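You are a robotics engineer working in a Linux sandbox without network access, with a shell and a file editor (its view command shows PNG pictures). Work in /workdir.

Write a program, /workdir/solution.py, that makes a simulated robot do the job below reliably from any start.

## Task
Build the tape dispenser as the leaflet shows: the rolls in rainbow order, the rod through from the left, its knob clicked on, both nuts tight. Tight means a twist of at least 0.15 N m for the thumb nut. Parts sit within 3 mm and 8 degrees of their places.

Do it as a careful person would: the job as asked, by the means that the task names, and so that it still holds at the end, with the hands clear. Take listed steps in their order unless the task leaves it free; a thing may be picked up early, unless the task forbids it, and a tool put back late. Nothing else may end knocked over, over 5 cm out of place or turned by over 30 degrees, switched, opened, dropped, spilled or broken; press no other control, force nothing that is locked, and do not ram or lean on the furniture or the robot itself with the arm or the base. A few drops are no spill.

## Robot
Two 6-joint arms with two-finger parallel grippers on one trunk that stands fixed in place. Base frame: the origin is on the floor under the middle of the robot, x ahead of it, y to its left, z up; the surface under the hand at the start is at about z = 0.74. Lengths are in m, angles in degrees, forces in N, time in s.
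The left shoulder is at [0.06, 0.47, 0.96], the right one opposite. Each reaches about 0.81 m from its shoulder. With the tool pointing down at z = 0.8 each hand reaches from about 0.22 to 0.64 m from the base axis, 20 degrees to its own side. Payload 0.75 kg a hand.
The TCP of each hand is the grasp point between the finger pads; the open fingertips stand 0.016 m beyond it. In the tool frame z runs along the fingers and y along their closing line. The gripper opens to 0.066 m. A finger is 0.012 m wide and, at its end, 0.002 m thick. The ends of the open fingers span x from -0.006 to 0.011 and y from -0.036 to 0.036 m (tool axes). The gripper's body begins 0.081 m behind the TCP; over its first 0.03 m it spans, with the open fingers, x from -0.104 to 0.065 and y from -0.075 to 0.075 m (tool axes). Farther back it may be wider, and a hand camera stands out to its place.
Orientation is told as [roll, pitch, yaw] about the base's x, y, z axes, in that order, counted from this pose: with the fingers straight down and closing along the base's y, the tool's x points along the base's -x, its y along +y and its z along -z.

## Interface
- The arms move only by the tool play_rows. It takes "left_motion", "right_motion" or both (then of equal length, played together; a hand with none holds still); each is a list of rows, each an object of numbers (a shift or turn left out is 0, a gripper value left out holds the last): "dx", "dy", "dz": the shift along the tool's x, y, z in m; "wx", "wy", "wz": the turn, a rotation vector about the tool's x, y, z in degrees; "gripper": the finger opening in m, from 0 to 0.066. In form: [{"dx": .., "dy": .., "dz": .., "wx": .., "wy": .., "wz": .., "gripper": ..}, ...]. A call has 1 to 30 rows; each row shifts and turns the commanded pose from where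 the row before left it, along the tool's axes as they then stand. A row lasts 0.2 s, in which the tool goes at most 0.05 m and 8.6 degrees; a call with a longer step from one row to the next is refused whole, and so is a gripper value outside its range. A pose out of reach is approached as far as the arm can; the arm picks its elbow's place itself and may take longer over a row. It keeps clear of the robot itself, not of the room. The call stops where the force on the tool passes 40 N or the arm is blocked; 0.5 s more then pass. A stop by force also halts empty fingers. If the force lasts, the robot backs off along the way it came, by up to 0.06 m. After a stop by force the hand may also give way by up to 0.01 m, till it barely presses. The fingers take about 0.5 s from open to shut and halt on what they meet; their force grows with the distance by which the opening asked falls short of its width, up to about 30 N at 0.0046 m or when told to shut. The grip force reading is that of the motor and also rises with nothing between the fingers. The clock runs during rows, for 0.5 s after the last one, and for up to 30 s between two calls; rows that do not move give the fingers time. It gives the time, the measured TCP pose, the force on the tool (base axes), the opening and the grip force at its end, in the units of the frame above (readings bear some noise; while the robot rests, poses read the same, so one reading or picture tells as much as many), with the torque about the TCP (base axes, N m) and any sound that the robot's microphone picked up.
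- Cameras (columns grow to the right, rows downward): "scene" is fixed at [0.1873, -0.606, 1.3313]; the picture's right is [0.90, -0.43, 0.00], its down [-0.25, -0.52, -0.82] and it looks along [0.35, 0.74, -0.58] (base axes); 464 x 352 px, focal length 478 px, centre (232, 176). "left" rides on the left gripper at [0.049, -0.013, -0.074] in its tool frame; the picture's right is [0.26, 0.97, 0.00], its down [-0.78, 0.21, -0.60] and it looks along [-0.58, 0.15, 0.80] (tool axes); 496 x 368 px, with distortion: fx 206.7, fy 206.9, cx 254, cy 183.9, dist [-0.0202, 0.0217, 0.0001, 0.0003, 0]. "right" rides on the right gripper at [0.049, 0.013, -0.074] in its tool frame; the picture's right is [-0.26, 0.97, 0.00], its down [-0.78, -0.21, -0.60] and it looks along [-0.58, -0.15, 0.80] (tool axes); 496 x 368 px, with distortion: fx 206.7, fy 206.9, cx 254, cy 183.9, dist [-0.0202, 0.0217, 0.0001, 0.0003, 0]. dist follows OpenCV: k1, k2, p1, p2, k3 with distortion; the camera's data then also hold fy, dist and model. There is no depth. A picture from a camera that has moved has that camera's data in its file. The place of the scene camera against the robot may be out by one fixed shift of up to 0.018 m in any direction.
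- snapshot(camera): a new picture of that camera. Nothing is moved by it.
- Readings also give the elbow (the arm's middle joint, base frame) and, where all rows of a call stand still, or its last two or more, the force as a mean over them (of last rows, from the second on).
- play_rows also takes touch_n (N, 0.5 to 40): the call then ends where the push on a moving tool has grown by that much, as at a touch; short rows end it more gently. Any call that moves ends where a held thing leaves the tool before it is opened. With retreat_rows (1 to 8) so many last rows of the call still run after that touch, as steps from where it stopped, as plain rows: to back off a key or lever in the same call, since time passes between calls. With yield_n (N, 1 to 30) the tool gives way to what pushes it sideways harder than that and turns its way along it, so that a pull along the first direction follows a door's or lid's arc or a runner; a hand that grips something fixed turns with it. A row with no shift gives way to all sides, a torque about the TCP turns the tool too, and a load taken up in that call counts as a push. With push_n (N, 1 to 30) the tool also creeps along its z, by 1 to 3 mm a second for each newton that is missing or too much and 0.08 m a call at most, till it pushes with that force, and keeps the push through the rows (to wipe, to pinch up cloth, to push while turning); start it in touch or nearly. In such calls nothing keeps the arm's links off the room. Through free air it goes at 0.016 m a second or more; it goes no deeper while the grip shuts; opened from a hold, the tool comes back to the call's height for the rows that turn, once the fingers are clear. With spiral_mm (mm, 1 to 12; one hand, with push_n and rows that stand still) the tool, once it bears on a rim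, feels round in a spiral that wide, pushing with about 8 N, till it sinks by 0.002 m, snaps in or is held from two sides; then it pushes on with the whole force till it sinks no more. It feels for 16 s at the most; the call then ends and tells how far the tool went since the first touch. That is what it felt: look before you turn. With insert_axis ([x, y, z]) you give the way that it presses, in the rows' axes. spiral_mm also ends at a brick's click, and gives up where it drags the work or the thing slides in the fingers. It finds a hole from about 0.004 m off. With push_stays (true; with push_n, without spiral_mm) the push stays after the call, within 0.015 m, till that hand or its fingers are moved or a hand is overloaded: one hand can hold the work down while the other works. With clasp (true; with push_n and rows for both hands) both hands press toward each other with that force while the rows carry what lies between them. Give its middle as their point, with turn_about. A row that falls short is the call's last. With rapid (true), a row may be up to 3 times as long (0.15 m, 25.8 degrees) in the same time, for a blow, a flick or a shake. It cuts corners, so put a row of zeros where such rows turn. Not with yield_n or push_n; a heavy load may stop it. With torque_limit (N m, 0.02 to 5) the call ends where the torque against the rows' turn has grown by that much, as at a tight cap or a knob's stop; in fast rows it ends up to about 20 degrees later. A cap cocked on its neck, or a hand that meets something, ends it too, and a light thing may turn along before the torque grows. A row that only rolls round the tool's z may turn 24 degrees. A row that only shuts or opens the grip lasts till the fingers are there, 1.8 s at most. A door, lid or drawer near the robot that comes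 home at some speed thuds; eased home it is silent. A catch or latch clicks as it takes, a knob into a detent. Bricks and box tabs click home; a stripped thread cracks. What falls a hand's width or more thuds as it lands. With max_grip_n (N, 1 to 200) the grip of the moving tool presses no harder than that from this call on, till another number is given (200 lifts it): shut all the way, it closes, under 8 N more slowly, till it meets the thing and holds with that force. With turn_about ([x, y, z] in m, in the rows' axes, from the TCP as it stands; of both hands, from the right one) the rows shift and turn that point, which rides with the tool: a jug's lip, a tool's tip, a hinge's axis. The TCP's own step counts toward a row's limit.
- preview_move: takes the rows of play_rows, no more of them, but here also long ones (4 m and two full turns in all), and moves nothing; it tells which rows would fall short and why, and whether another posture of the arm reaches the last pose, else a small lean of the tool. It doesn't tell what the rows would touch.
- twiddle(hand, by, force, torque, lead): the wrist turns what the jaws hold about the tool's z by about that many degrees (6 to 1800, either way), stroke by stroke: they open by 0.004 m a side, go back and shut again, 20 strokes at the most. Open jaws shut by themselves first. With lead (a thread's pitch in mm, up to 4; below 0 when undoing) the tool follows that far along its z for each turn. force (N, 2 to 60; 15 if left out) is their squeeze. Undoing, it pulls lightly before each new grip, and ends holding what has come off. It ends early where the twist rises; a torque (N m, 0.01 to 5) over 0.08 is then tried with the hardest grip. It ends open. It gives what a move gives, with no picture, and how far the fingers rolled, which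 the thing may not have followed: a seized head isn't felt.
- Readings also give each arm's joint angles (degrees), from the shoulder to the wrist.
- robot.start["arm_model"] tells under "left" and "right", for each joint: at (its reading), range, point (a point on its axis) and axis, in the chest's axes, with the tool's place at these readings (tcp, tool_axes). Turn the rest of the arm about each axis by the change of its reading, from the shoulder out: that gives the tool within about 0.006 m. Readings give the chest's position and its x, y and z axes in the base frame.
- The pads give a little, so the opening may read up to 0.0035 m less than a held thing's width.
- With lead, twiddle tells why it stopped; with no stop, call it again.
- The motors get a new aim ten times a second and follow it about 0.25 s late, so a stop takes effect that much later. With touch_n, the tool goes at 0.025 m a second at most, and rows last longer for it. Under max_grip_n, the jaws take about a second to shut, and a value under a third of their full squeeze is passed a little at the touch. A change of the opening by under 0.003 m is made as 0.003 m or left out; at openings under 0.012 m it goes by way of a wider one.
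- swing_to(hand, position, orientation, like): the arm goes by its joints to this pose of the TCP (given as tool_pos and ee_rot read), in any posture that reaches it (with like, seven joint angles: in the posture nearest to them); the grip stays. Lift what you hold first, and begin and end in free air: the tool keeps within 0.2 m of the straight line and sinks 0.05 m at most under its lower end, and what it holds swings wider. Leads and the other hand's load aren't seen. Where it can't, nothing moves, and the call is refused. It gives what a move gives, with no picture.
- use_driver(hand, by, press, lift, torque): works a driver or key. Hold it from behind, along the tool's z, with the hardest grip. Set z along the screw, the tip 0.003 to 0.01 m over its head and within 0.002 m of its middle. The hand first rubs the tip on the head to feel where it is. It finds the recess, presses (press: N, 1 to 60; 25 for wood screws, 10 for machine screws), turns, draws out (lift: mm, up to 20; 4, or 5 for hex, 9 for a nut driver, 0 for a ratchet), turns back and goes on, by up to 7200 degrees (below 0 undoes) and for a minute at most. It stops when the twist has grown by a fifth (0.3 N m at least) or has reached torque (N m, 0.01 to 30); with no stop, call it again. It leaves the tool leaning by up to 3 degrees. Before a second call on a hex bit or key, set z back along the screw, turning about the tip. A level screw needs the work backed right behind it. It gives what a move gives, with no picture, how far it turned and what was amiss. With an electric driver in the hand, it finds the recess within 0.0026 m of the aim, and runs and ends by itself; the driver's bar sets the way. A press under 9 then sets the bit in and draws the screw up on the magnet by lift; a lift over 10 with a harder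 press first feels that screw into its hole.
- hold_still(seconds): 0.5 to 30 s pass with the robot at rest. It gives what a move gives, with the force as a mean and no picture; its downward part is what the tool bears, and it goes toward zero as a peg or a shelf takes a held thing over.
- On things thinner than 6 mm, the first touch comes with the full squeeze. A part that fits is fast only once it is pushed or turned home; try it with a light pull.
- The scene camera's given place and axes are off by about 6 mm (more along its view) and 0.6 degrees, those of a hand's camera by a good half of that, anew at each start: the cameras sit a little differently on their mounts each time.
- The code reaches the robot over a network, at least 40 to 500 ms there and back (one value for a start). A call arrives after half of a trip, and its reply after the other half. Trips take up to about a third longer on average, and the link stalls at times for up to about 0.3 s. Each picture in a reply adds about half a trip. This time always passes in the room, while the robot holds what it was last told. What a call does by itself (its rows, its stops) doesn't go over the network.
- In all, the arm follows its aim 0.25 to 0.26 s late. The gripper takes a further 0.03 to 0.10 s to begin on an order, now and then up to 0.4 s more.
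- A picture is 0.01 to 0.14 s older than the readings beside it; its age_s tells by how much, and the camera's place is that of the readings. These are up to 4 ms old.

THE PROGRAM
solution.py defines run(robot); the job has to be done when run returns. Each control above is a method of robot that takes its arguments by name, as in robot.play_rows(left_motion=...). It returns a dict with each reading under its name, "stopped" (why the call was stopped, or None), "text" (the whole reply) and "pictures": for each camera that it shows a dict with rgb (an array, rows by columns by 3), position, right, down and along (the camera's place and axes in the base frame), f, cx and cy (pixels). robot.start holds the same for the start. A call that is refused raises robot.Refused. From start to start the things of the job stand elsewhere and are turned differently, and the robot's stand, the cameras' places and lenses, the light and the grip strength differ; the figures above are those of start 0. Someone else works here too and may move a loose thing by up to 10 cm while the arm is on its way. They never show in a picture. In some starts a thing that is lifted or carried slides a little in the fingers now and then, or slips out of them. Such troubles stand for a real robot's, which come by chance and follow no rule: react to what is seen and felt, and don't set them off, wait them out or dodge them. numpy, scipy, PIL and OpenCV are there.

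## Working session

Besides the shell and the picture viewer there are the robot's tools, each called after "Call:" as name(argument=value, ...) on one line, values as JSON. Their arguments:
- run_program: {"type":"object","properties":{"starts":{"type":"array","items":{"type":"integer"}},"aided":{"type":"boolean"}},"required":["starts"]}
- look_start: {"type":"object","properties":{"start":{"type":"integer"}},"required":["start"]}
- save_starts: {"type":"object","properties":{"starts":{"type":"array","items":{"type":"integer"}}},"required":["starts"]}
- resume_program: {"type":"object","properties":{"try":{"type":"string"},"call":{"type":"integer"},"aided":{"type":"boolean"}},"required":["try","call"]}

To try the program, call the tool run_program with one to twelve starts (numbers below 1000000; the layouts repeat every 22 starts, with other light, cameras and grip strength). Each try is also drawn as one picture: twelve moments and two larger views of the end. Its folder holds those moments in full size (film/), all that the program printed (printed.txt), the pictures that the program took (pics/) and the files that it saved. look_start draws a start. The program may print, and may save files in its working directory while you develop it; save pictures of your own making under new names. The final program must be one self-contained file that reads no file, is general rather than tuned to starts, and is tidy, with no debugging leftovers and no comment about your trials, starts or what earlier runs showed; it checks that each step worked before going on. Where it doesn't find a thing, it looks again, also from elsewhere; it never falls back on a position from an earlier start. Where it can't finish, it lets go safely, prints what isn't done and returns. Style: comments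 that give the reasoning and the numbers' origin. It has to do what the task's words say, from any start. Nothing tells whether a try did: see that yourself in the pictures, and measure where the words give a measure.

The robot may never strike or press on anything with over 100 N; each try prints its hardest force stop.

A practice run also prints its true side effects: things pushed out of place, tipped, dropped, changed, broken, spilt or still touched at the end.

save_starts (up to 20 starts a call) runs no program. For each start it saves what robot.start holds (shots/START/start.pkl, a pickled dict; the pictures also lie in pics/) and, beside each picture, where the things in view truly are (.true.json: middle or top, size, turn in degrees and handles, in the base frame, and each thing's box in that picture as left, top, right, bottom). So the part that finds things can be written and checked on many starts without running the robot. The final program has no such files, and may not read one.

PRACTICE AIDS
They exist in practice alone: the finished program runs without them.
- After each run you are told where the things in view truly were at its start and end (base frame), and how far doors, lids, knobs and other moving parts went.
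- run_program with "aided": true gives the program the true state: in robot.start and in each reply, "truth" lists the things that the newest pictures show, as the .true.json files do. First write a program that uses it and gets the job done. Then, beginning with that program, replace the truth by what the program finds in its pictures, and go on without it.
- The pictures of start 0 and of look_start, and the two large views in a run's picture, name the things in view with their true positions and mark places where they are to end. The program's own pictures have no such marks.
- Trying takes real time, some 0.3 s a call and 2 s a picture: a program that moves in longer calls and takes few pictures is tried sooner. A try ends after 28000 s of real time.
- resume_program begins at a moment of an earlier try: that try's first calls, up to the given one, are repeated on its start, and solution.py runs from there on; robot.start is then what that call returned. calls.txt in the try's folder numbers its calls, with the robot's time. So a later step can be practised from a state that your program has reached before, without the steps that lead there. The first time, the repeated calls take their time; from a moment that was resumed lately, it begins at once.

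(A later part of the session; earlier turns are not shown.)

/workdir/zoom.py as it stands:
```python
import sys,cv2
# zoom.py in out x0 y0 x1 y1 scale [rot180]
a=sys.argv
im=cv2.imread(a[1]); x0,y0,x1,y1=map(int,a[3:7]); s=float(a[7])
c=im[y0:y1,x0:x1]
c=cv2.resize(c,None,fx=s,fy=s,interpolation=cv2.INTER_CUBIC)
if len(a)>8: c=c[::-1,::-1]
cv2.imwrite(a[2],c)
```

View /workdir/tmp/a.png

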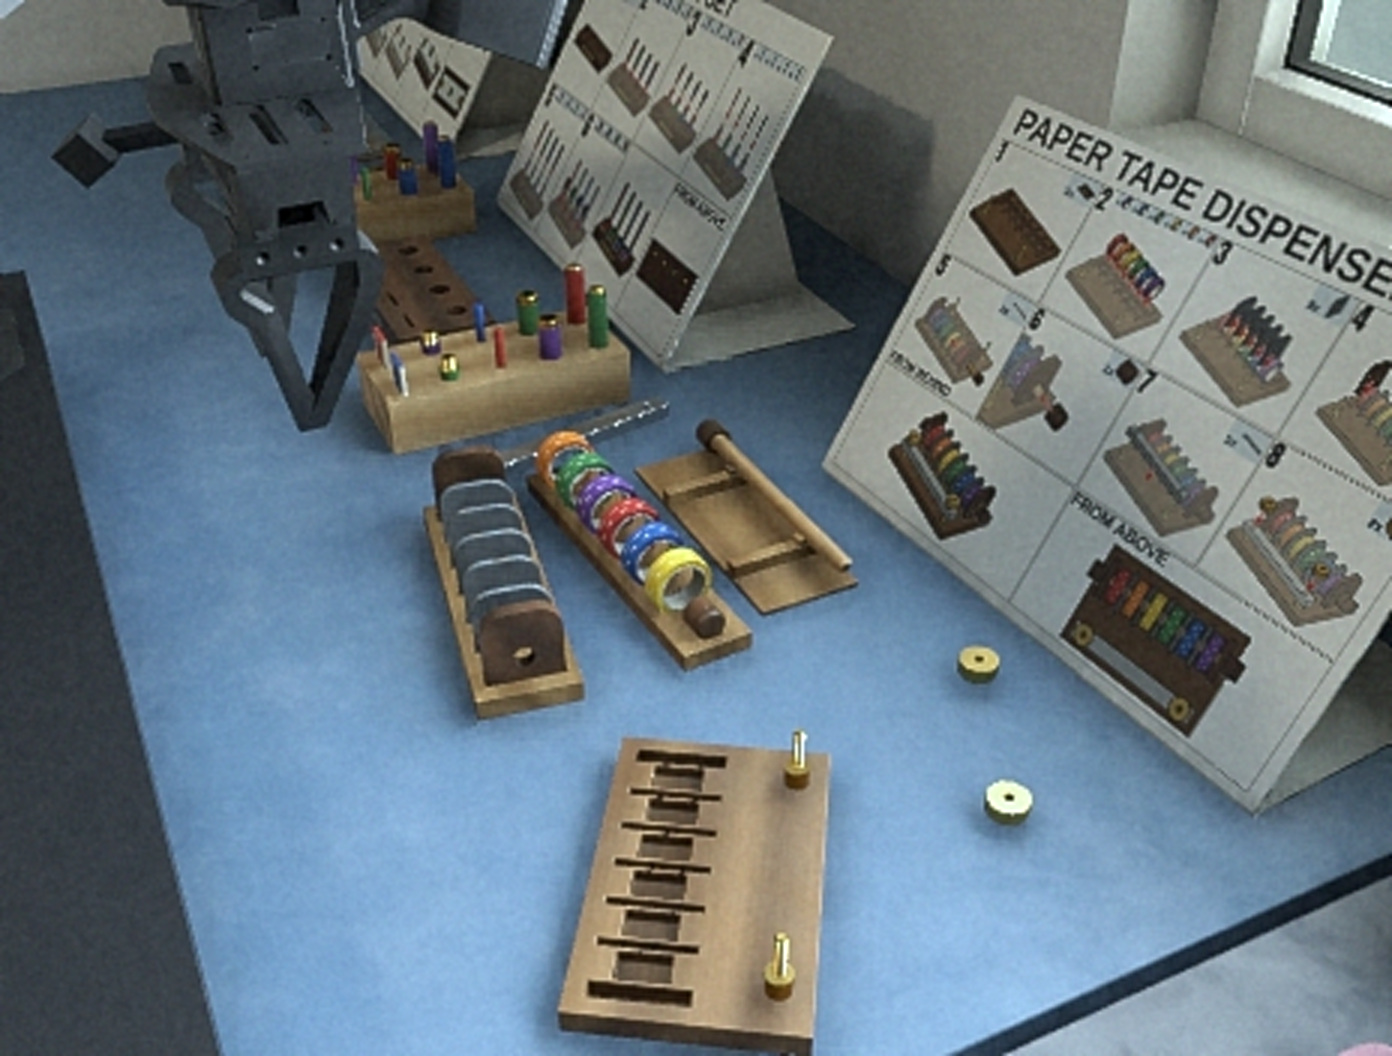

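View /workdir/tmp/m0.png

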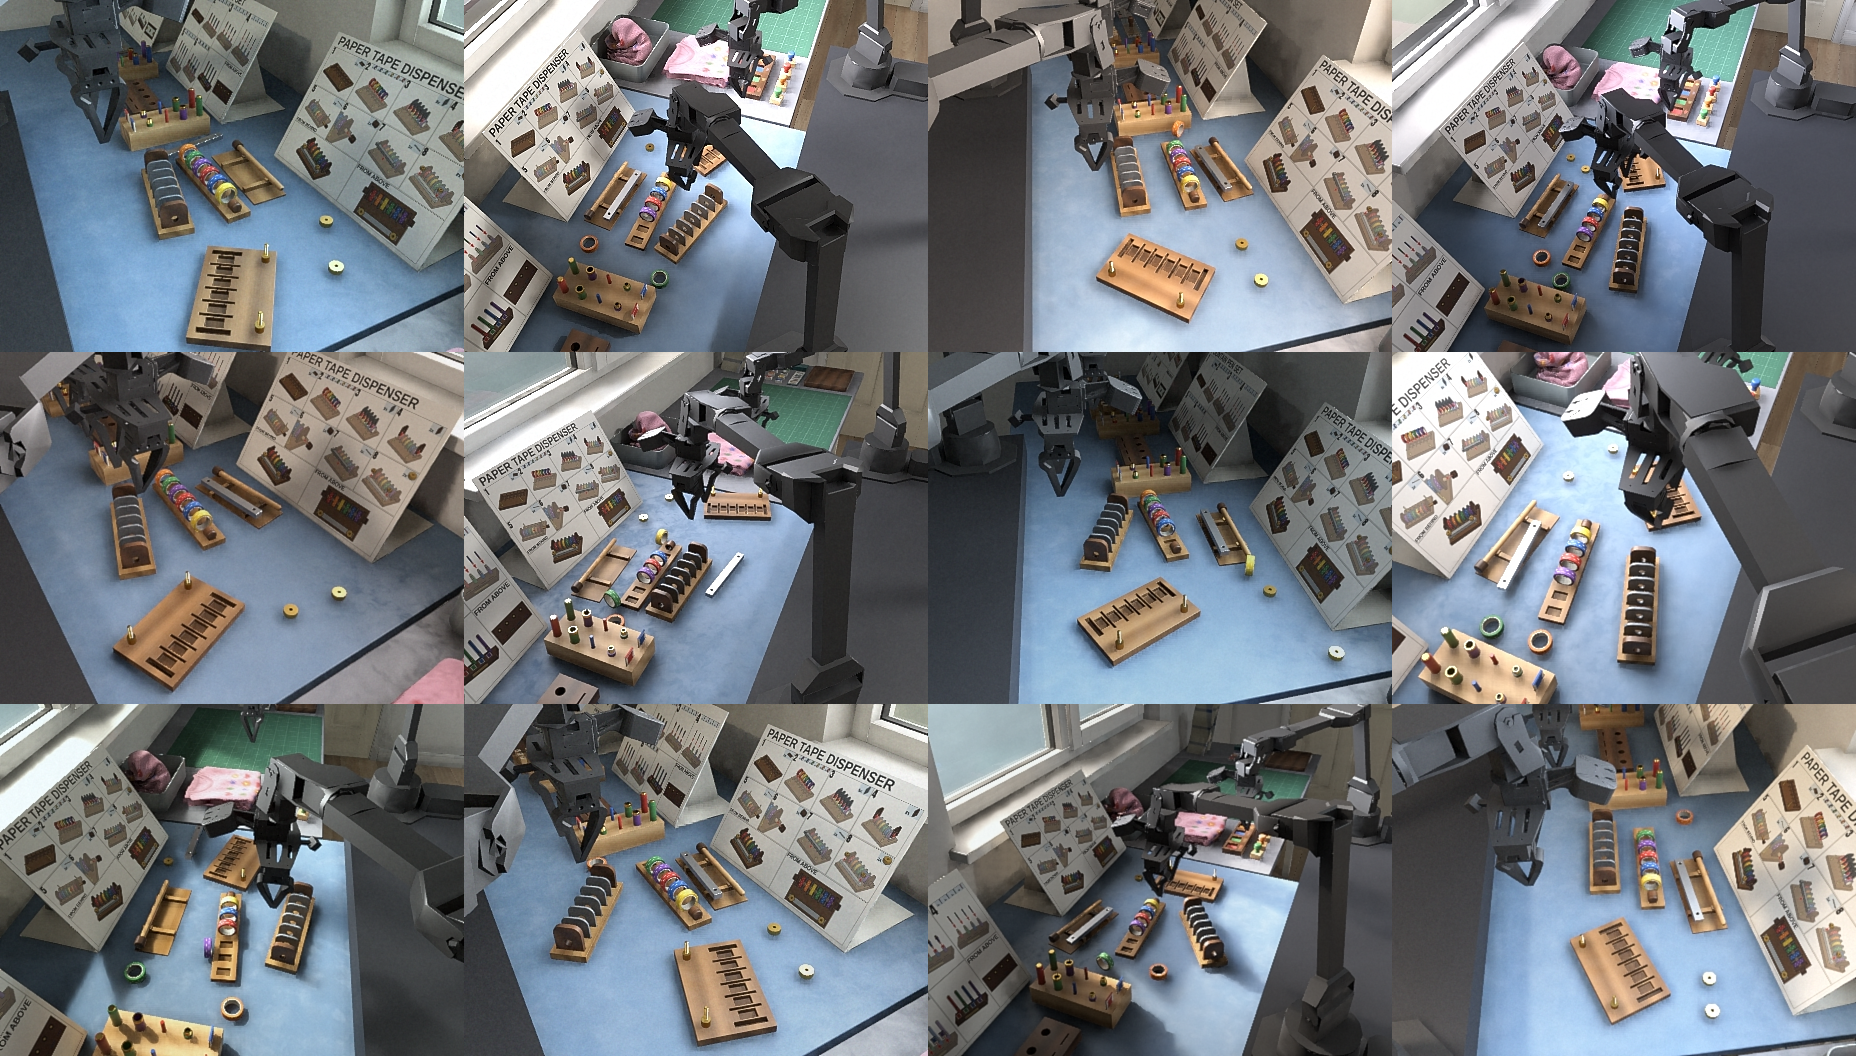

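View /workdir/tmp/m1.png

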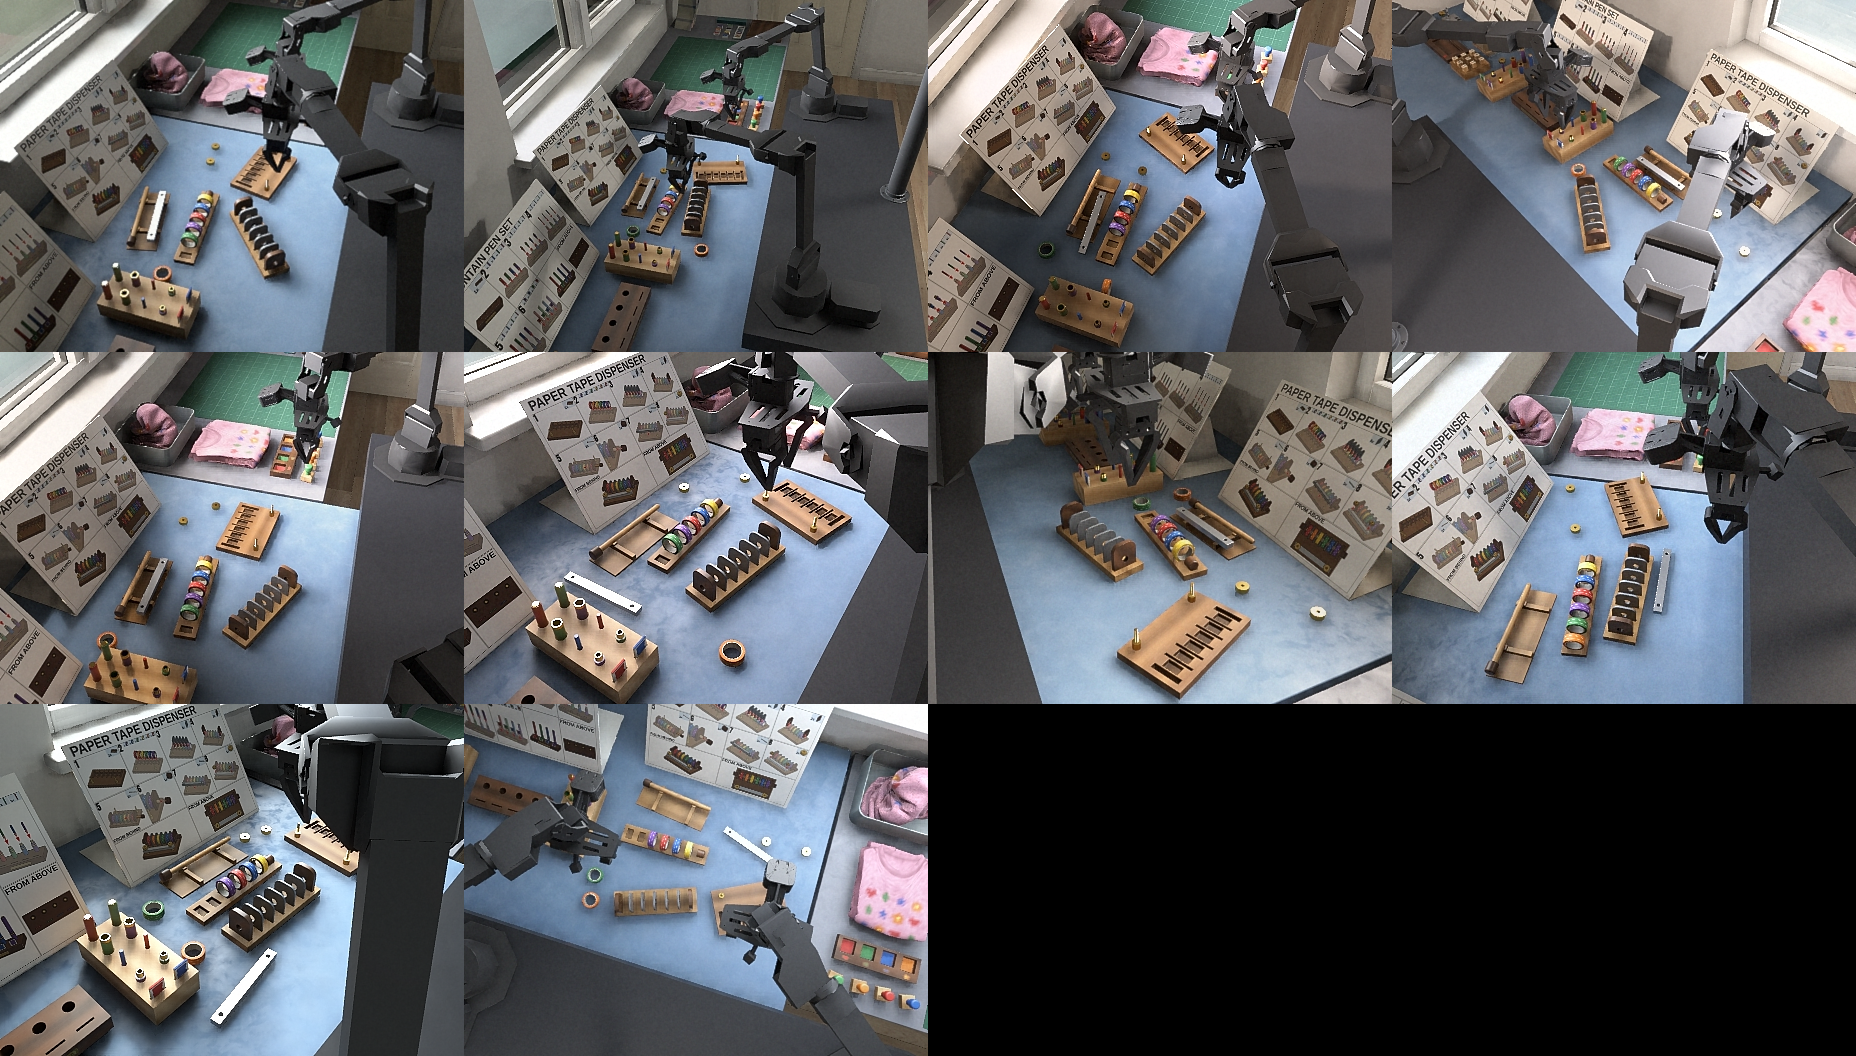

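```bash
cd /workdir && cat > truth.py <<'E'
import json,sys
def truth(i):
    out=[]
    for c in ['scene','left','right']:
        for t in json.load(open(f'shots/{i}/pics/000_{c}.true.json'))['things']:
            if not any(o['name']==t['name'] and o['centre']==t['centre'] for o in out): out.append(t)
    return out
if __name__=='__main__':
    import pickle
    names=set()
    for i in range(22):
        T=truth(i)
        d=pickle.load(open(f'shots/{i}/start.pkl','rb'))
        print('---',i,d['chest position'],d['arm_model']['left']['point'][1],d['pictures']['scene']['position'],d['pictures']['left']['f'])
        for t in T:
            names.add(t['name'])
            if t['name']=='divider': continue
            if t['name']=='spotted tape roll' and t['centre'][2]-T[0]['foot_top_z'][0]>0.026 and i>0 and T[0]['name']=='dispenser base': continue
            print('  ',t['name'][-9:],t['centre'],t['yaw'],t['tilt'],t['foot_top_z'][0], end=';')
        print()
    print(names)
E
python3 truth.py
```

```text
--- 0 [-0.0001, 0.0001, 0.9602] [0.06, 0.47, 0.0] [ 0.1873 -0.606   1.3313] 206.7
   nser base [0.424, -0.151, 0.767] 57.0 0 0.74;   end plate [0.423, 0.222, 0.776] -99.0 0 0.745;   end plate [0.394, 0.038, 0.776] -99.0 0 0.745;   tape roll [0.507, 0.134, 0.769] -86.0 0 0.748;   tape roll [0.5, 0.236, 0.769] -86.0 0 0.748;   tape roll [0.511, 0.066, 0.769] -86.0 0 0.748;   tape roll [0.502, 0.202, 0.769] -86.0 0 0.748;   tape roll [0.509, 0.1, 0.769] -86.0 0 0.748;   tape roll [0.504, 0.168, 0.769] -86.0 0 0.748;   enser rod [0.62, 0.141, 0.762] -179.0 90 0.75;   tear bar [0.532, 0.299, 0.746] -169.0 0 0.74;
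--- 1 [0.0001, -0.0001, 0.96] [0.06, 0.47, 0.0] [0.1679 0.7821 1.7617] 206.7
   nser base [0.417, -0.133, 0.767] 63.0 0 0.74;   end plate [0.412, 0.229, 0.776] -107.0 0 0.745;   end plate [0.358, 0.051, 0.776] -107.0 0 0.745;   tape roll [0.602, 0.274, 0.747] -83.0 90 0.74;   tape roll [0.407, 0.304, 0.747] 92.0 90 0.74;   enser rod [0.627, 0.113, 0.762] 175.0 90 0.75;   tear bar [0.581, 0.118, 0.762] -95.0 0 0.756;
--- 2 [-0.0, 0.0001, 0.9599] [0.06, 0.47, 0.0] [ 0.303  -0.6873  1.4177] 206.7
   nser base [0.399, -0.216, 0.767] -41.0 0 0.74;   end plate [0.398, 0.154, 0.776] -92.0 0 0.745;   end plate [0.392, -0.032, 0.776] -92.0 0 0.745;   tape roll [0.557, 0.221, 0.76] 136.0 105 0.735;   enser rod [0.641, 0.051, 0.762] -173.0 90 0.75;   tear bar [0.595, 0.046, 0.762] -83.0 0 0.756;
--- 3 [-0.0001, 0.0001, 0.96] [0.06, 0.47, 0.0] [0.1331 0.8407 1.7394] 206.7
   nser base [0.428, -0.132, 0.767] -61.0 0 0.74;   end plate [0.339, 0.261, 0.776] -79.0 0 0.745;   end plate [0.374, 0.078, 0.776] -79.0 0 0.745;   tape roll [0.553, 0.256, 0.747] -20.0 90 0.74;   tape roll [0.481, 0.3, 0.747] -19.0 90 0.74;   enser rod [0.631, 0.09, 0.762] 176.0 90 0.75;   tear bar [0.584, 0.094, 0.762] -94.0 0 0.756;
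--- 4 [0.0001, 0.0001, 0.96] [0.06, 0.47, 0.0] [ 0.1344 -0.6532  1.3839] 206.7
   nser base [0.347, -0.204, 0.767] -158.0 0 0.74;   end plate [0.403, 0.137, 0.776] -109.0 0 0.745;   end plate [0.344, -0.039, 0.776] -109.0 0 0.745;   enser rod [0.643, 0.042, 0.762] -170.0 90 0.75;   tear bar [0.597, 0.035, 0.762] -80.0 0 0.756;
--- 5 [-0.0, 0.0001, 0.9599] [0.06, 0.47, 0.0] [0.0721 0.9047 1.5437] 206.7
   nser base [0.418, -0.219, 0.767] 20.0 0 0.74;   end plate [0.434, 0.243, 0.776] -92.0 0 0.745;   end plate [0.426, 0.057, 0.776] -92.0 0 0.745;   tape roll [0.511, 0.316, 0.747] -95.0 90 0.74;   tape roll [0.546, 0.016, 0.761] -5.0 18 0.735;   tape roll [0.548, 0.265, 0.761] 74.0 16 0.735;   enser rod [0.647, 0.173, 0.762] -177.0 90 0.75;   tear bar [0.347, 0.07, 0.746] 83.0 0 0.74;
--- 6 [-0.0001, 0.0001, 0.9599] [0.06, 0.47, 0.0] [ 0.2812 -0.7012  1.3716] 206.7
   nser base [0.382, -0.092, 0.767] 25.0 0 0.74;   end plate [0.393, 0.255, 0.776] -112.0 0 0.745;   end plate [0.324, 0.083, 0.776] -112.0 0 0.745;   tape roll [0.625, -0.01, 0.761] 156.0 19 0.734;   enser rod [0.638, 0.122, 0.762] 178.0 90 0.75;   tear bar [0.591, 0.125, 0.762] -92.0 0 0.756;
--- 7 [0.0001, -0.0001, 0.9601] [0.06, 0.47, 0.0] [0.192  0.5461 1.5225] 206.7
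   nser base [0.394, -0.132, 0.767] 130.0 0 0.74;   end plate [0.298, 0.243, 0.776] -71.0 0 0.745;   end plate [0.358, 0.067, 0.776] -71.0 0 0.745;   tape roll [0.463, 0.292, 0.747] -63.0 90 0.74;   tape roll [0.559, 0.302, 0.747] 0.0 90 0.74;   enser rod [0.64, 0.115, 0.762] 177.0 90 0.75;   tear bar [0.589, 0.149, 0.762] -83.0 0 0.756;
--- 8 [0.0, 0.0, 0.96] [0.06, 0.47, 0.0] [0.3389 0.5401 1.4339] 206.7
   nser base [0.452, -0.238, 0.767] -104.0 0 0.74;   end plate [0.311, 0.064, 0.776] -99.0 0 0.745;   end plate [0.283, -0.12, 0.776] -99.0 0 0.745;   tape roll [0.395, 0.185, 0.747] -118.0 90 0.74;   tape roll [0.602, 0.144, 0.747] 122.0 90 0.74;   tape roll [0.468, 0.066, 0.761] 11.0 4 0.739;   enser rod [0.612, -0.013, 0.762] 180.0 90 0.75;   tear bar [0.588, -0.287, 0.757] -86.0 8 0.74;
--- 9 [-0.0002, 0.0002, 0.9599] [0.06, 0.47, 0.0] [ 0.1599 -0.5722  1.3553] 206.7
   nser base [0.46, -0.131, 0.767] -107.0 0 0.74;   end plate [0.397, 0.215, 0.776] -129.0 0 0.745;   end plate [0.279, 0.071, 0.776] -129.0 0 0.745;   tape roll [0.413, 0.306, 0.747] -70.0 90 0.74;   enser rod [0.628, 0.14, 0.762] 175.0 90 0.75;   tear bar [0.582, 0.145, 0.762] -95.0 0 0.756;
--- 10 [-0.0, -0.0, 0.9601] [0.06, 0.47, 0.0] [0.1034 1.0758 1.5456] 206.7
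   nser base [0.492, -0.085, 0.767] 2.0 0 0.74;   end plate [0.322, 0.209, 0.776] -55.0 0 0.745;   end plate [0.428, 0.056, 0.776] -55.0 0 0.745;   tape roll [0.427, 0.298, 0.747] -126.0 90 0.74;   tape roll [0.551, 0.328, 0.761] -100.0 5 0.738;   enser rod [0.698, 0.21, 0.762] 170.0 90 0.75;   tear bar [0.652, 0.219, 0.762] -100.0 0 0.756;
--- 11 [-0.0001, -0.0, 0.9599] [0.06, 0.47, 0.0] [ 0.3787 -0.6738  1.4965] 206.7
   nser base [0.422, -0.265, 0.767] -70.0 0 0.74;   end plate [0.428, 0.121, 0.776] -94.0 0 0.745;   end plate [0.416, -0.064, 0.776] -94.0 0 0.745;   tape roll [0.636, 0.136, 0.747] -170.0 90 0.74;   enser rod [0.638, -0.103, 0.762] -177.0 90 0.75;   tear bar [0.592, -0.105, 0.762] -87.0 0 0.756;
--- 12 [0.0002, 0.0002, 0.96] [0.06, 0.47, 0.0] [0.2069 0.8495 1.6823] 206.7
   nser base [0.424, -0.165, 0.767] -102.0 0 0.74;   end plate [0.317, 0.157, 0.776] -51.0 0 0.745;   end plate [0.434, 0.013, 0.776] -51.0 0 0.745;   tape roll [0.56, 0.252, 0.747] 47.0 90 0.74;   enser rod [0.688, 0.104, 0.762] -167.0 90 0.75;   tear bar [0.642, 0.094, 0.762] -77.0 0 0.756;
--- 13 [0.0001, 0.0001, 0.9602] [0.06, 0.47, 0.0] [0.1265 1.2628 1.8462] 206.7
   nser base [0.371, -0.081, 0.767] 16.0 0 0.74;   end plate [0.394, 0.225, 0.776] -85.0 0 0.745;   end plate [0.41, 0.04, 0.776] -85.0 0 0.745;   tape roll [0.348, 0.297, 0.747] -149.0 90 0.74;   tape roll [0.575, 0.269, 0.747] 153.0 90 0.74;   enser rod [0.63, 0.101, 0.762] -179.0 90 0.75;   tear bar [0.583, 0.102, 0.762] -89.0 0 0.756;
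--- 14 [-0.0, -0.0001, 0.96] [0.06, 0.47, 0.0] [0.2201 0.6779 1.8574] 206.7
   nser base [0.462, -0.155, 0.767] 154.0 0 0.74;   end plate [0.414, 0.225, 0.776] -110.0 0 0.745;   end plate [0.351, 0.05, 0.776] -110.0 0 0.745;   tape roll [0.476, 0.323, 0.761] 9.0 132 0.731;   tape roll [0.66, 0.276, 0.747] 10.0 90 0.74;   enser rod [0.624, 0.118, 0.762] -179.0 90 0.75;   tear bar [0.578, 0.172, 0.761] 93.0 11 0.74;
--- 15 [-0.0003, -0.0001, 0.9602] [0.06, 0.47, 0.0] [-0.1176 -0.6326  1.7641] 206.7
   nser base [0.393, -0.206, 0.767] 19.0 0 0.74;   end plate [0.386, 0.11, 0.776] -121.0 0 0.745;   end plate [0.29, -0.049, 0.776] -121.0 0 0.745;   tape roll [0.416, 0.186, 0.747] -28.0 90 0.74;   enser rod [0.619, 0.011, 0.762] -177.0 90 0.75;   tear bar [0.572, 0.01, 0.762] -87.0 0 0.756;
--- 16 [-0.0001, 0.0, 0.96] [0.06, 0.47, 0.0] [0.2384 0.7736 1.6691] 206.7
   nser base [0.457, -0.164, 0.767] -95.0 0 0.74;   end plate [0.397, 0.168, 0.776] -114.0 0 0.745;   end plate [0.322, -0.002, 0.776] -114.0 0 0.745;   tape roll [0.668, 0.262, 0.747] 177.0 90 0.74;   enser rod [0.674, 0.097, 0.762] -178.0 90 0.75;   tear bar [0.627, 0.096, 0.762] -88.0 0 0.756;
--- 17 [-0.0002, -0.0, 0.9601] [0.06, 0.47, 0.0] [0.1273 0.6458 1.3858] 206.7
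   nser base [0.368, -0.139, 0.767] 163.0 0 0.74;   end plate [0.413, 0.192, 0.776] -102.0 0 0.745;   end plate [0.375, 0.01, 0.776] -102.0 0 0.745;   tape roll [0.309, 0.269, 0.747] 137.0 90 0.74;   enser rod [0.641, 0.139, 0.762] 177.0 90 0.75;   tear bar [0.575, 0.291, 0.746] -176.0 0 0.74;
--- 18 [0.0001, -0.0, 0.9598] [0.06, 0.47, 0.0] [ 0.1506 -0.619   1.3023] 206.7
   nser base [0.416, -0.136, 0.767] -154.0 0 0.74;   end plate [0.346, 0.253, 0.776] -76.0 0 0.745;   end plate [0.393, 0.073, 0.776] -76.0 0 0.745;   tape roll [0.626, 0.29, 0.747] 54.0 90 0.74;   tape roll [0.519, 0.289, 0.747] 171.0 90 0.74;   enser rod [0.635, 0.128, 0.762] -170.0 90 0.75;   tear bar [0.588, 0.122, 0.762] -80.0 0 0.756;
--- 19 [0.0, -0.0, 0.9601] [0.06, 0.47, 0.0] [0.3336 0.5283 1.5135] 206.7
   nser base [0.449, -0.207, 0.767] -64.0 0 0.74;   end plate [0.415, 0.157, 0.776] -92.0 0 0.745;   end plate [0.409, -0.029, 0.776] -92.0 0 0.745;   enser rod [0.635, 0.186, 0.762] 178.0 90 0.75;   tear bar [0.348, 0.01, 0.746] -90.0 0 0.74;
--- 20 [0.0001, -0.0002, 0.96] [0.06, 0.47, 0.0] [0.0721 0.5909 1.3396] 206.7
   nser base [0.455, -0.192, 0.767] 174.0 0 0.74;   end plate [0.424, 0.166, 0.776] -92.0 0 0.745;   end plate [0.417, -0.02, 0.776] -92.0 0 0.745;   tape roll [0.458, 0.252, 0.747] 9.0 90 0.74;   tape roll [0.593, 0.229, 0.747] 122.0 90 0.74;   enser rod [0.64, 0.061, 0.762] 178.0 90 0.75;   tear bar [0.346, 0.242, 0.746] -83.0 0 0.74;
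--- 21 [-0.0001, -0.0, 0.9599] [0.06, 0.47, 0.0] [ 0.2912 -0.0151  1.7392] 206.7
   nser base [0.407, -0.13, 0.767] 118.0 0 0.74;   end plate [0.312, 0.201, 0.776] -69.0 0 0.745;   end plate [0.377, 0.026, 0.776] -69.0 0 0.745;   tape roll [0.297, 0.282, 0.747] 21.0 90 0.74;   tape roll [0.364, 0.293, 0.747] 68.0 90 0.74;   enser rod [0.641, 0.148, 0.762] 174.0 90 0.75;   tear bar [0.566, -0.087, 0.746] 72.0 0 0.74;
{'dispenser rod', 'dispenser base', 'spotted tape roll', 'divider', 'tear bar', 'end plate'}
```

```bash
cd /workdir && python3 zoom.py shots/17/pics/000_scene.png tmp/a.png 0 0 464 352 3.5; python3 zoom.py shots/7/pics/000_scene.png tmp/b.png 0 0 330 352 3.5
```

```text
(no output)
```

View /workdir/tmp/a.png

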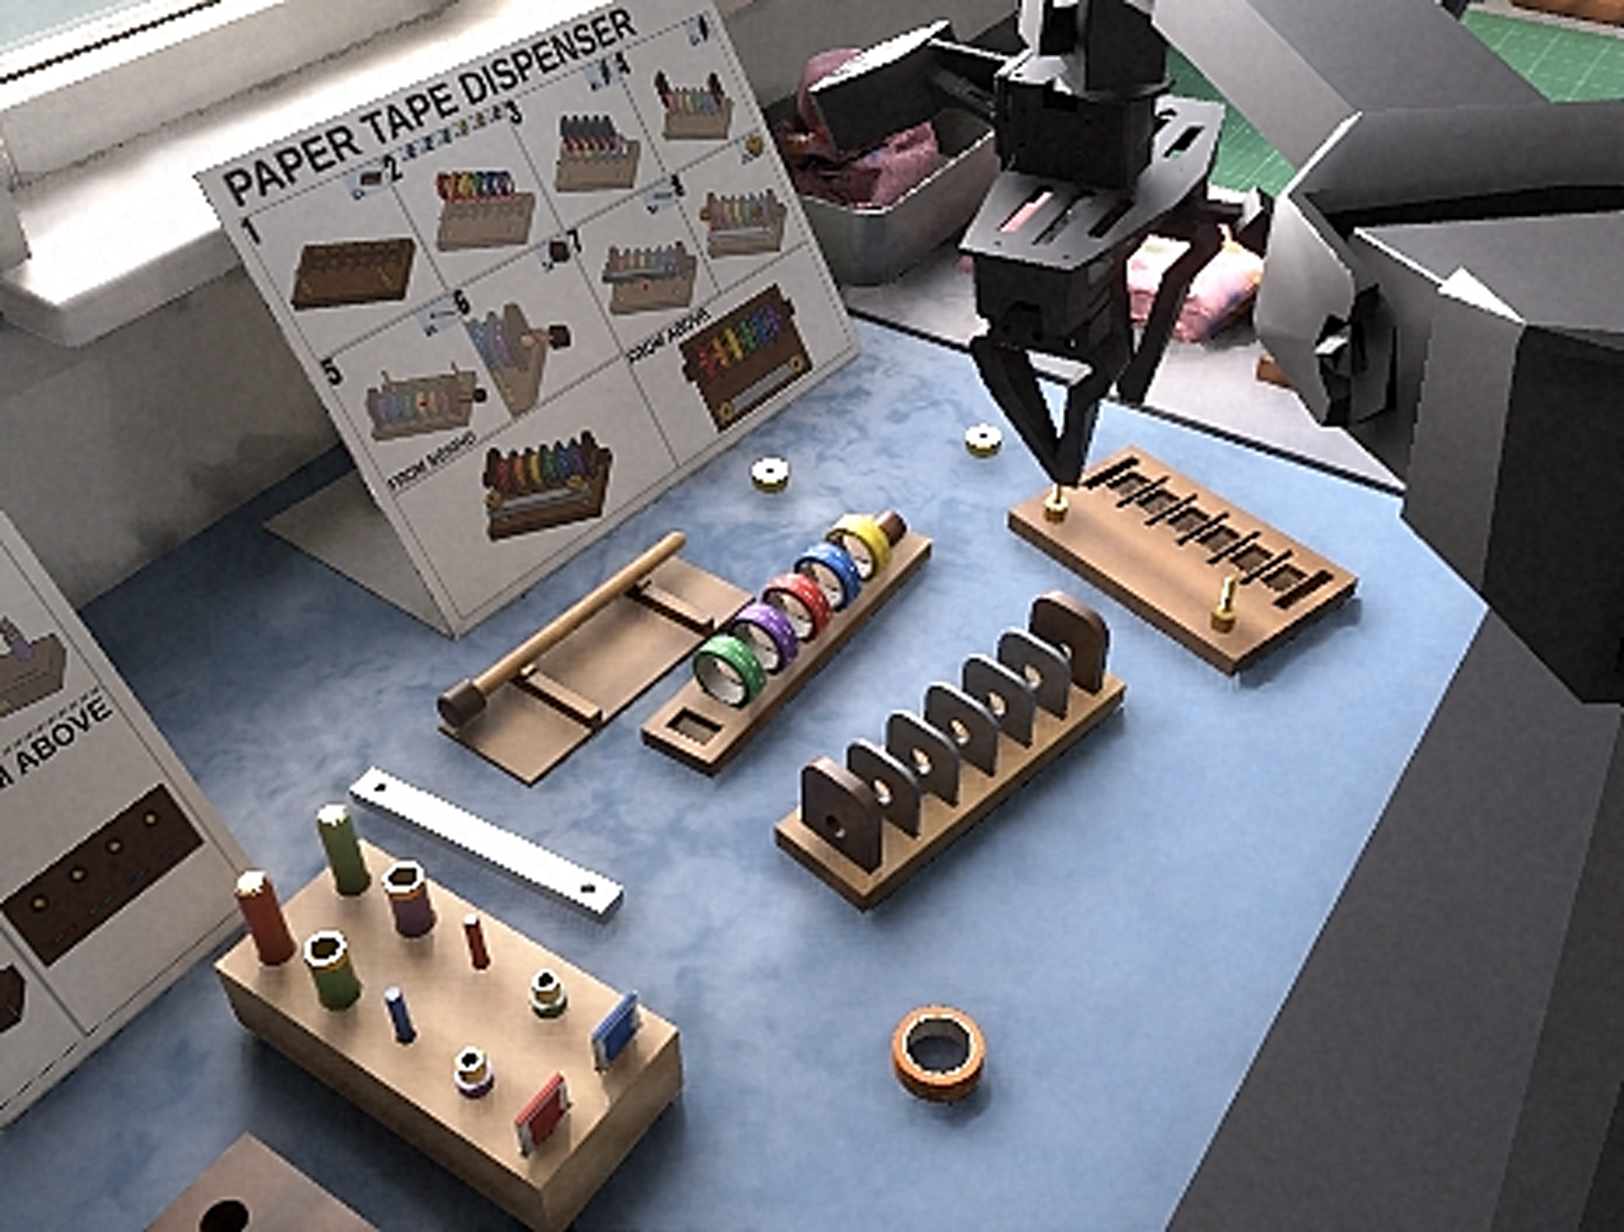

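```bash
cd /workdir && cat > solution.py <<'E'
import numpy as np, pickle, os, time, sys
from scipy.spatial.transform import Rotation as Rot
R0=np.diag([-1.,1,-1])
def rpy(r): return Rot.from_euler('xyz',r,degrees=True).as_matrix()@R0
def run(robot):
    print(os.getcwd(), sys.version, os.cpu_count())
    log=[]
    st={'r':robot.start}
    def call(name,**k):
        t=time.time()
        r=getattr(robot,name)(**k)
        print('>>',name,round(time.time()-t,2),list(r.get('pictures',{}).keys()))
        print(r['text'])
        log.append((name,k,r))
        if 'left_tool_pos' in r: st['r']=r
        return r
    def pose(h): return np.array(st['r'][h+'_tool_pos']),rpy(st['r'][h+'_ee_rot'])
    def rows(h,p,R):
        p0,Ra=pose(h)
        w=Rot.from_matrix(Ra.T@R).as_rotvec(degrees=True)
        n=int(max(np.linalg.norm(p-p0)/0.03,np.linalg.norm(w)/7))+1
        out=[]
        for i in range(n):
            d=Ra.T@(p-p0)/n
            out.append(dict(dx=d[0],dy=d[1],dz=d[2],wx=w[0]/n,wy=w[1]/n,wz=w[2]/n))
            Ra=Ra@Rot.from_rotvec(w/n,degrees=True).as_matrix()
        return out
    def go(h,p,r):
        print('GO',h,p,r)
        return call('play_rows',**{h+'_motion':rows(h,np.array(p),rpy(r))})
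    call('preview_move',left_motion=rows('left',np.array([0.7,0.05,0.95]),rpy([0,-25,-20])))
    call('preview_move',left_motion=rows('left',np.array([0.7,-0.4,0.85]),rpy([0,0,0])))
    go('right',[0.42,-0.17,0.90],[0,20,0])
    call('snapshot',camera='right')
    call('play_rows',right_motion=[{}])
    call('play_rows',right_motion=[{}])
    call('play_rows',right_motion=[{'dx':0.001}])
    call('play_rows',right_motion=[{'dx':0.001}])
    go('left',[0.66,0.05,0.93],[0,-25,-20])
    call('snapshot',camera='left')
    call('snapshot',camera='scene')
    pickle.dump(log,open('log.pkl','wb'))
E
```

```text
(no output)
```

Call:
run_program(starts=[0], aided=true)

```text
start 0: the program ran to its end; ended at 11 s after 11 calls; force stops 0; side effects: none; picture: runs/003_start0/film.png
truly, at the start (base frame, m): dispenser base middle [0.424, -0.151, 0.767], turned 57.0 degrees; end plate middle [0.423, 0.222, 0.776], turned -99.0 degrees; end plate middle [0.394, 0.038, 0.776], turned -99.0 degrees; divider middle [0.418, 0.191, 0.772], turned -99.0 degrees; divider middle [0.413, 0.16, 0.772], turned -99.0 degrees; divider middle [0.408, 0.13, 0.772], turned -99.0 degrees; divider middle [0.403, 0.099, 0.772], turned -99.0 degrees; divider middle [0.398, 0.068, 0.772], turned -99.0 degrees; spotted tape roll middle [0.507, 0.134, 0.769], turned -86.0 degrees; spotted tape roll middle [0.5, 0.236, 0.769], turned -86.0 degrees; spotted tape roll middle [0.511, 0.066, 0.769], turned -86.0 degrees; spotted tape roll middle [0.502, 0.202, 0.769], turned -86.0 degrees; spotted tape roll middle [0.509, 0.1, 0.769], turned -86.0 degrees; spotted tape roll middle [0.504, 0.168, 0.769], turned -86.0 degrees; dispenser rod middle [0.62, 0.141, 0.762],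 turned -179.0 degrees; tear bar middle [0.532, 0.299, 0.746], turned -169.0 degrees
truly, at the end (base frame, m): dispenser base middle [0.424, -0.151, 0.767], turned 57.0 degrees; end plate middle [0.394, 0.038, 0.776], turned -99.0 degrees; divider middle [0.403, 0.099, 0.772], turned -99.0 degrees; divider middle [0.398, 0.068, 0.772], turned -99.0 degrees; spotted tape roll middle [0.507, 0.134, 0.769], turned -86.0 degrees; spotted tape roll middle [0.511, 0.066, 0.769], turned -86.0 degrees; spotted tape roll middle [0.509, 0.1, 0.769], turned -86.0 degrees; dispenser rod middle [0.62, 0.141, 0.762], turned -179.0 degrees; tear bar middle [0.532, 0.299, 0.746], turned -169.0 degrees; rod knob middle [0.513, 0.032, 0.761], turned -86.0 degrees; thumb nut middle [0.652, -0.071, 0.747], turned 165.0 degrees; thumb nut middle [0.597, -0.176, 0.747], turned 34.0 degrees; tape holder middle [0.507, 0.134, 0.747], turned -86.0 degrees; rod rest middle [0.596, 0.141, 0.75], turned -89.0 degrees; plate holder middle [0.408, 0.13, 0.748], turned -99.0 degrees; fabric stamp middle [0.292, -0.39, 0.766], turned -99.0 degrees
1.35 []
time_s: 6.0
left_tool_pos: [0.3165, 0.1589, 1.0822]
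left_ee_rot: [0.5, 0.4, -0.1]
left_force: [0.7, -1.1, 0.9]
left_wrist_torque: [0.05, 0.01, 0.02]
left_width: 0.066
left_grip_force: 0.1
left_joint angles: [50.5, 9.4, 0.0, 73.8, 0.0, 97.5, 50.4]
left_elbow: [0.1288, 0.3871, 1.246]
right_tool_pos: [0.4206, -0.1717, 0.904]
right_ee_rot: [0.5, 20.0, -0.1]
right_force: [-8.8, -6.7, 0.0]
right_wrist_torque: [-0.09, -0.09, 0.02]
right_width: 0.066
right_grip_force: 0.1
right_joint angles: [34.7, 37.5, 0.0, 66.1, 11.7, 92.8, 33.7]
right_elbow: [0.249, -0.3391, 1.162]
right joints allow a turn about the tool's z of: [140.0, -200.0]
chest position: [-0.0001, 0.0001, 0.9602]
chest axes: [[1.0, 0.0, 0.0], [0.0, 1.0, 0.0], [0.0, 0.0, 1.0]]
>> play_rows 0.62 []
time_s: 6.9
left_tool_pos: [0.3165, 0.1589, 1.0822]
left_ee_rot: [0.5, 0.4, -0.1]
left_force: [1.3, -1.1, 1.8]
left_wrist_torque: [0.05, -0.02, -0.01]
left_width: 0.066
left_grip_force: 0.0
left_joint angles: [50.5, 9.4, 0.0, 73.8, 0.0, 97.5, 50.4]
left_elbow: [0.1288, 0.3871, 1.246]
right_tool_pos: [0.42, -0.1713, 0.9034]
right_ee_rot: [0.5, 20.0, 0.0]
right_force: [9.1, 5.2, 4.3]
right_wrist_torque: [-0.31, 0.24, 0.1]
right_width: 0.066
right_grip_force: 0.0
right_joint angles: [34.7, 37.5, 0.0, 66.2, 11.7, 92.7, 33.7]
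right_elbow: [0.249, -0.3391, 1.162]
right joints allow a turn about the tool's z of: [140.0, -200.0]
chest position: [-0.0001, 0.0001, 0.9602]
chest axes: [[1.0, 0.0, 0.0], [0.0, 1.0, 0.0], [0.0, 0.0, 1.0]]
GO left [0.66, 0.05, 0.93] [0, -25, -20]
>> play_rows 1.94 []
time_s: 9.7
left_tool_pos: [0.5455, 0.086, 0.9896]
left_ee_rot: [-1.5, -17.2, -13.0]
left_force: [-4.4, 2.2, 1.8]
left_wrist_torque: [-0.03, 0.13, 0.01]
left_width: 0.066
left_grip_force: 0.0
left_joint angles: [40.4, 55.5, 0.0, 15.2, -6.5, 93.4, 25.9]
left_elbow: [0.2741, 0.2882, 1.0808]
left hand out of reach, approached as far as the arm can: row 10 (row 10: the arm is stretched; short by 0.017 m and 1.0 degrees)
right_tool_pos: [0.419, -0.171, 0.9028]
right_ee_rot: [0.4, 20.1, 0.0]
right_force: [5.6, 3.7, 3.2]
right_wrist_torque: [-0.18, 0.15, 0.11]
right_width: 0.066
right_grip_force: 0.0
right_joint angles: [34.8, 37.5, 0.0, 66.3, 11.7, 92.7, 33.7]
right_elbow: [0.249, -0.3391, 1.162]
left joints allow a turn about the tool's z of: [200.0, -150.0]
chest position: [-0.0001, 0.0001, 0.9602]
chest axes: [[1.0, 0.0, 0.0], [0.0, 1.0, 0.0], [0.0, 0.0, 1.0]]
>> snapshot 1.13 ['left']
taken
>> snapshot 0.69 ['scene']
taken
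```

```bash
cd /workdir; ls -R runs/003_start0; cat runs/003_start0/calls.txt; grep -v -E "^(left_|chest|right_elbow|right_wrist|right_grip|right_width)" runs/003_start0/printed.txt | head -70
```

```text
runs/003_start0:
calls.txt
film
film.png
log.pkl
pics
printed.txt
solution.py

runs/003_start0/film:
00_0s.png
01_0s.png
02_5s.png
03_5s.png
04_5s.png
05_5s.png
06_10s.png
07_10s.png
08_10s.png
09_10s.png
10_11s.png
11_11s.png

runs/003_start0/pics:
000_left.json
000_left.png
000_right.json
000_right.png
000_scene.json
000_scene.png
004_right.json
004_right.png
011_left.json
011_left.png
012_scene.json
012_scene.png
1 0.2 s preview_move
2 0.4 s preview_move
3 2.8 s play_rows
4 3.0 s snapshot
5 4.1 s play_rows
6 5.0 s play_rows
7 6.0 s play_rows
8 6.9 s play_rows
9 9.7 s play_rows
10 10.0 s snapshot
11 10.3 s snapshot
/workdir/runs/003_start0 3.13.15 (main, Aug  5 2026, 12:25:43) [GCC 15.3.0] 2
>> preview_move 0.34 []
left hand would fall short: row 8, 9, 10, 11, 12, 13, 14 (row 8: the arm is stretched; short by 0.009 m and 1.0 degrees; no clear posture reaches the last pose from here)
>> preview_move 0.43 []
left hand would fall short: row 5, 6, 7, 8, 9, 10, 11, 12, 13, 14, 15, 16, 17, 18, 19, 20, 21, 22, 23, 24 (row 5: the arm is stretched; short by 0.01 m and 0.0 degrees; no clear posture reaches the last pose from here)
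GO right [0.42, -0.17, 0.9] [0, 20, 0]
>> play_rows 1.43 []
time_s: 2.8
right_tool_pos: [0.4197, -0.1721, 0.9049]
right_ee_rot: [0.4, 19.9, -0.1]
right_force: [-18.1, -12.9, -3.3]
right_joint angles: [34.7, 37.1, 0.0, 66.4, 11.6, 92.7, 33.8]
right joints allow a turn about the tool's z of: [140.0, -200.0]
>> snapshot 1.13 ['right']
taken
>> play_rows 0.61 []
time_s: 4.1
right_tool_pos: [0.4204, -0.1718, 0.9039]
right_ee_rot: [0.4, 20.0, -0.1]
right_force: [-15.2, -9.4, -2.1]
right_mean force: [-15.83, -10.57, -1.75]
right_joint angles: [34.7, 37.4, 0.0, 66.1, 11.6, 92.8, 33.7]
right joints allow a turn about the tool's z of: [140.0, -200.0]
>> play_rows 0.73 []
time_s: 5.0
right_tool_pos: [0.4206, -0.1718, 0.9039]
right_ee_rot: [0.5, 20.0, -0.1]
right_force: [-15.1, -9.5, -2.3]
right_mean force: [-14.31, -9.22, -1.23]
right_joint angles: [34.7, 37.5, 0.0, 66.1, 11.6, 92.8, 33.7]
right joints allow a turn about the tool's z of: [140.0, -200.0]
>> play_rows 1.35 []
time_s: 6.0
right_tool_pos: [0.4206, -0.1717, 0.904]
right_ee_rot: [0.5, 20.0, -0.1]
right_force: [-8.8, -6.7, 0.0]
right_joint angles: [34.7, 37.5, 0.0, 66.1, 11.7, 92.8, 33.7]
right joints allow a turn about the tool's z of: [140.0, -200.0]
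>> play_rows 0.62 []
time_s: 6.9
right_tool_pos: [0.42, -0.1713, 0.9034]
right_ee_rot: [0.5, 20.0, 0.0]
right_force: [9.1, 5.2, 4.3]
right_joint angles: [34.7, 37.5, 0.0, 66.2, 11.7, 92.7, 33.7]
right joints allow a turn about the tool's z of: [140.0, -200.0]
GO left [0.66, 0.05, 0.93] [0, -25, -20]
>> play_rows 1.94 []
time_s: 9.7
left hand out of reach, approached as far as the arm can: row 10 (row 10: the arm is stretched; short by 0.017 m and 1.0 degrees)
right_tool_pos: [0.419, -0.171, 0.9028]
right_ee_rot: [0.4, 20.1, 0.0]
right_force: [5.6, 3.7, 3.2]
right_joint angles: [34.8, 37.5, 0.0, 66.3, 11.7, 92.7, 33.7]
left joints allow a turn about the tool's z of: [200.0, -150.0]
>> snapshot 1.13 ['left']
taken
>> snapshot 0.69 ['scene']
taken
```

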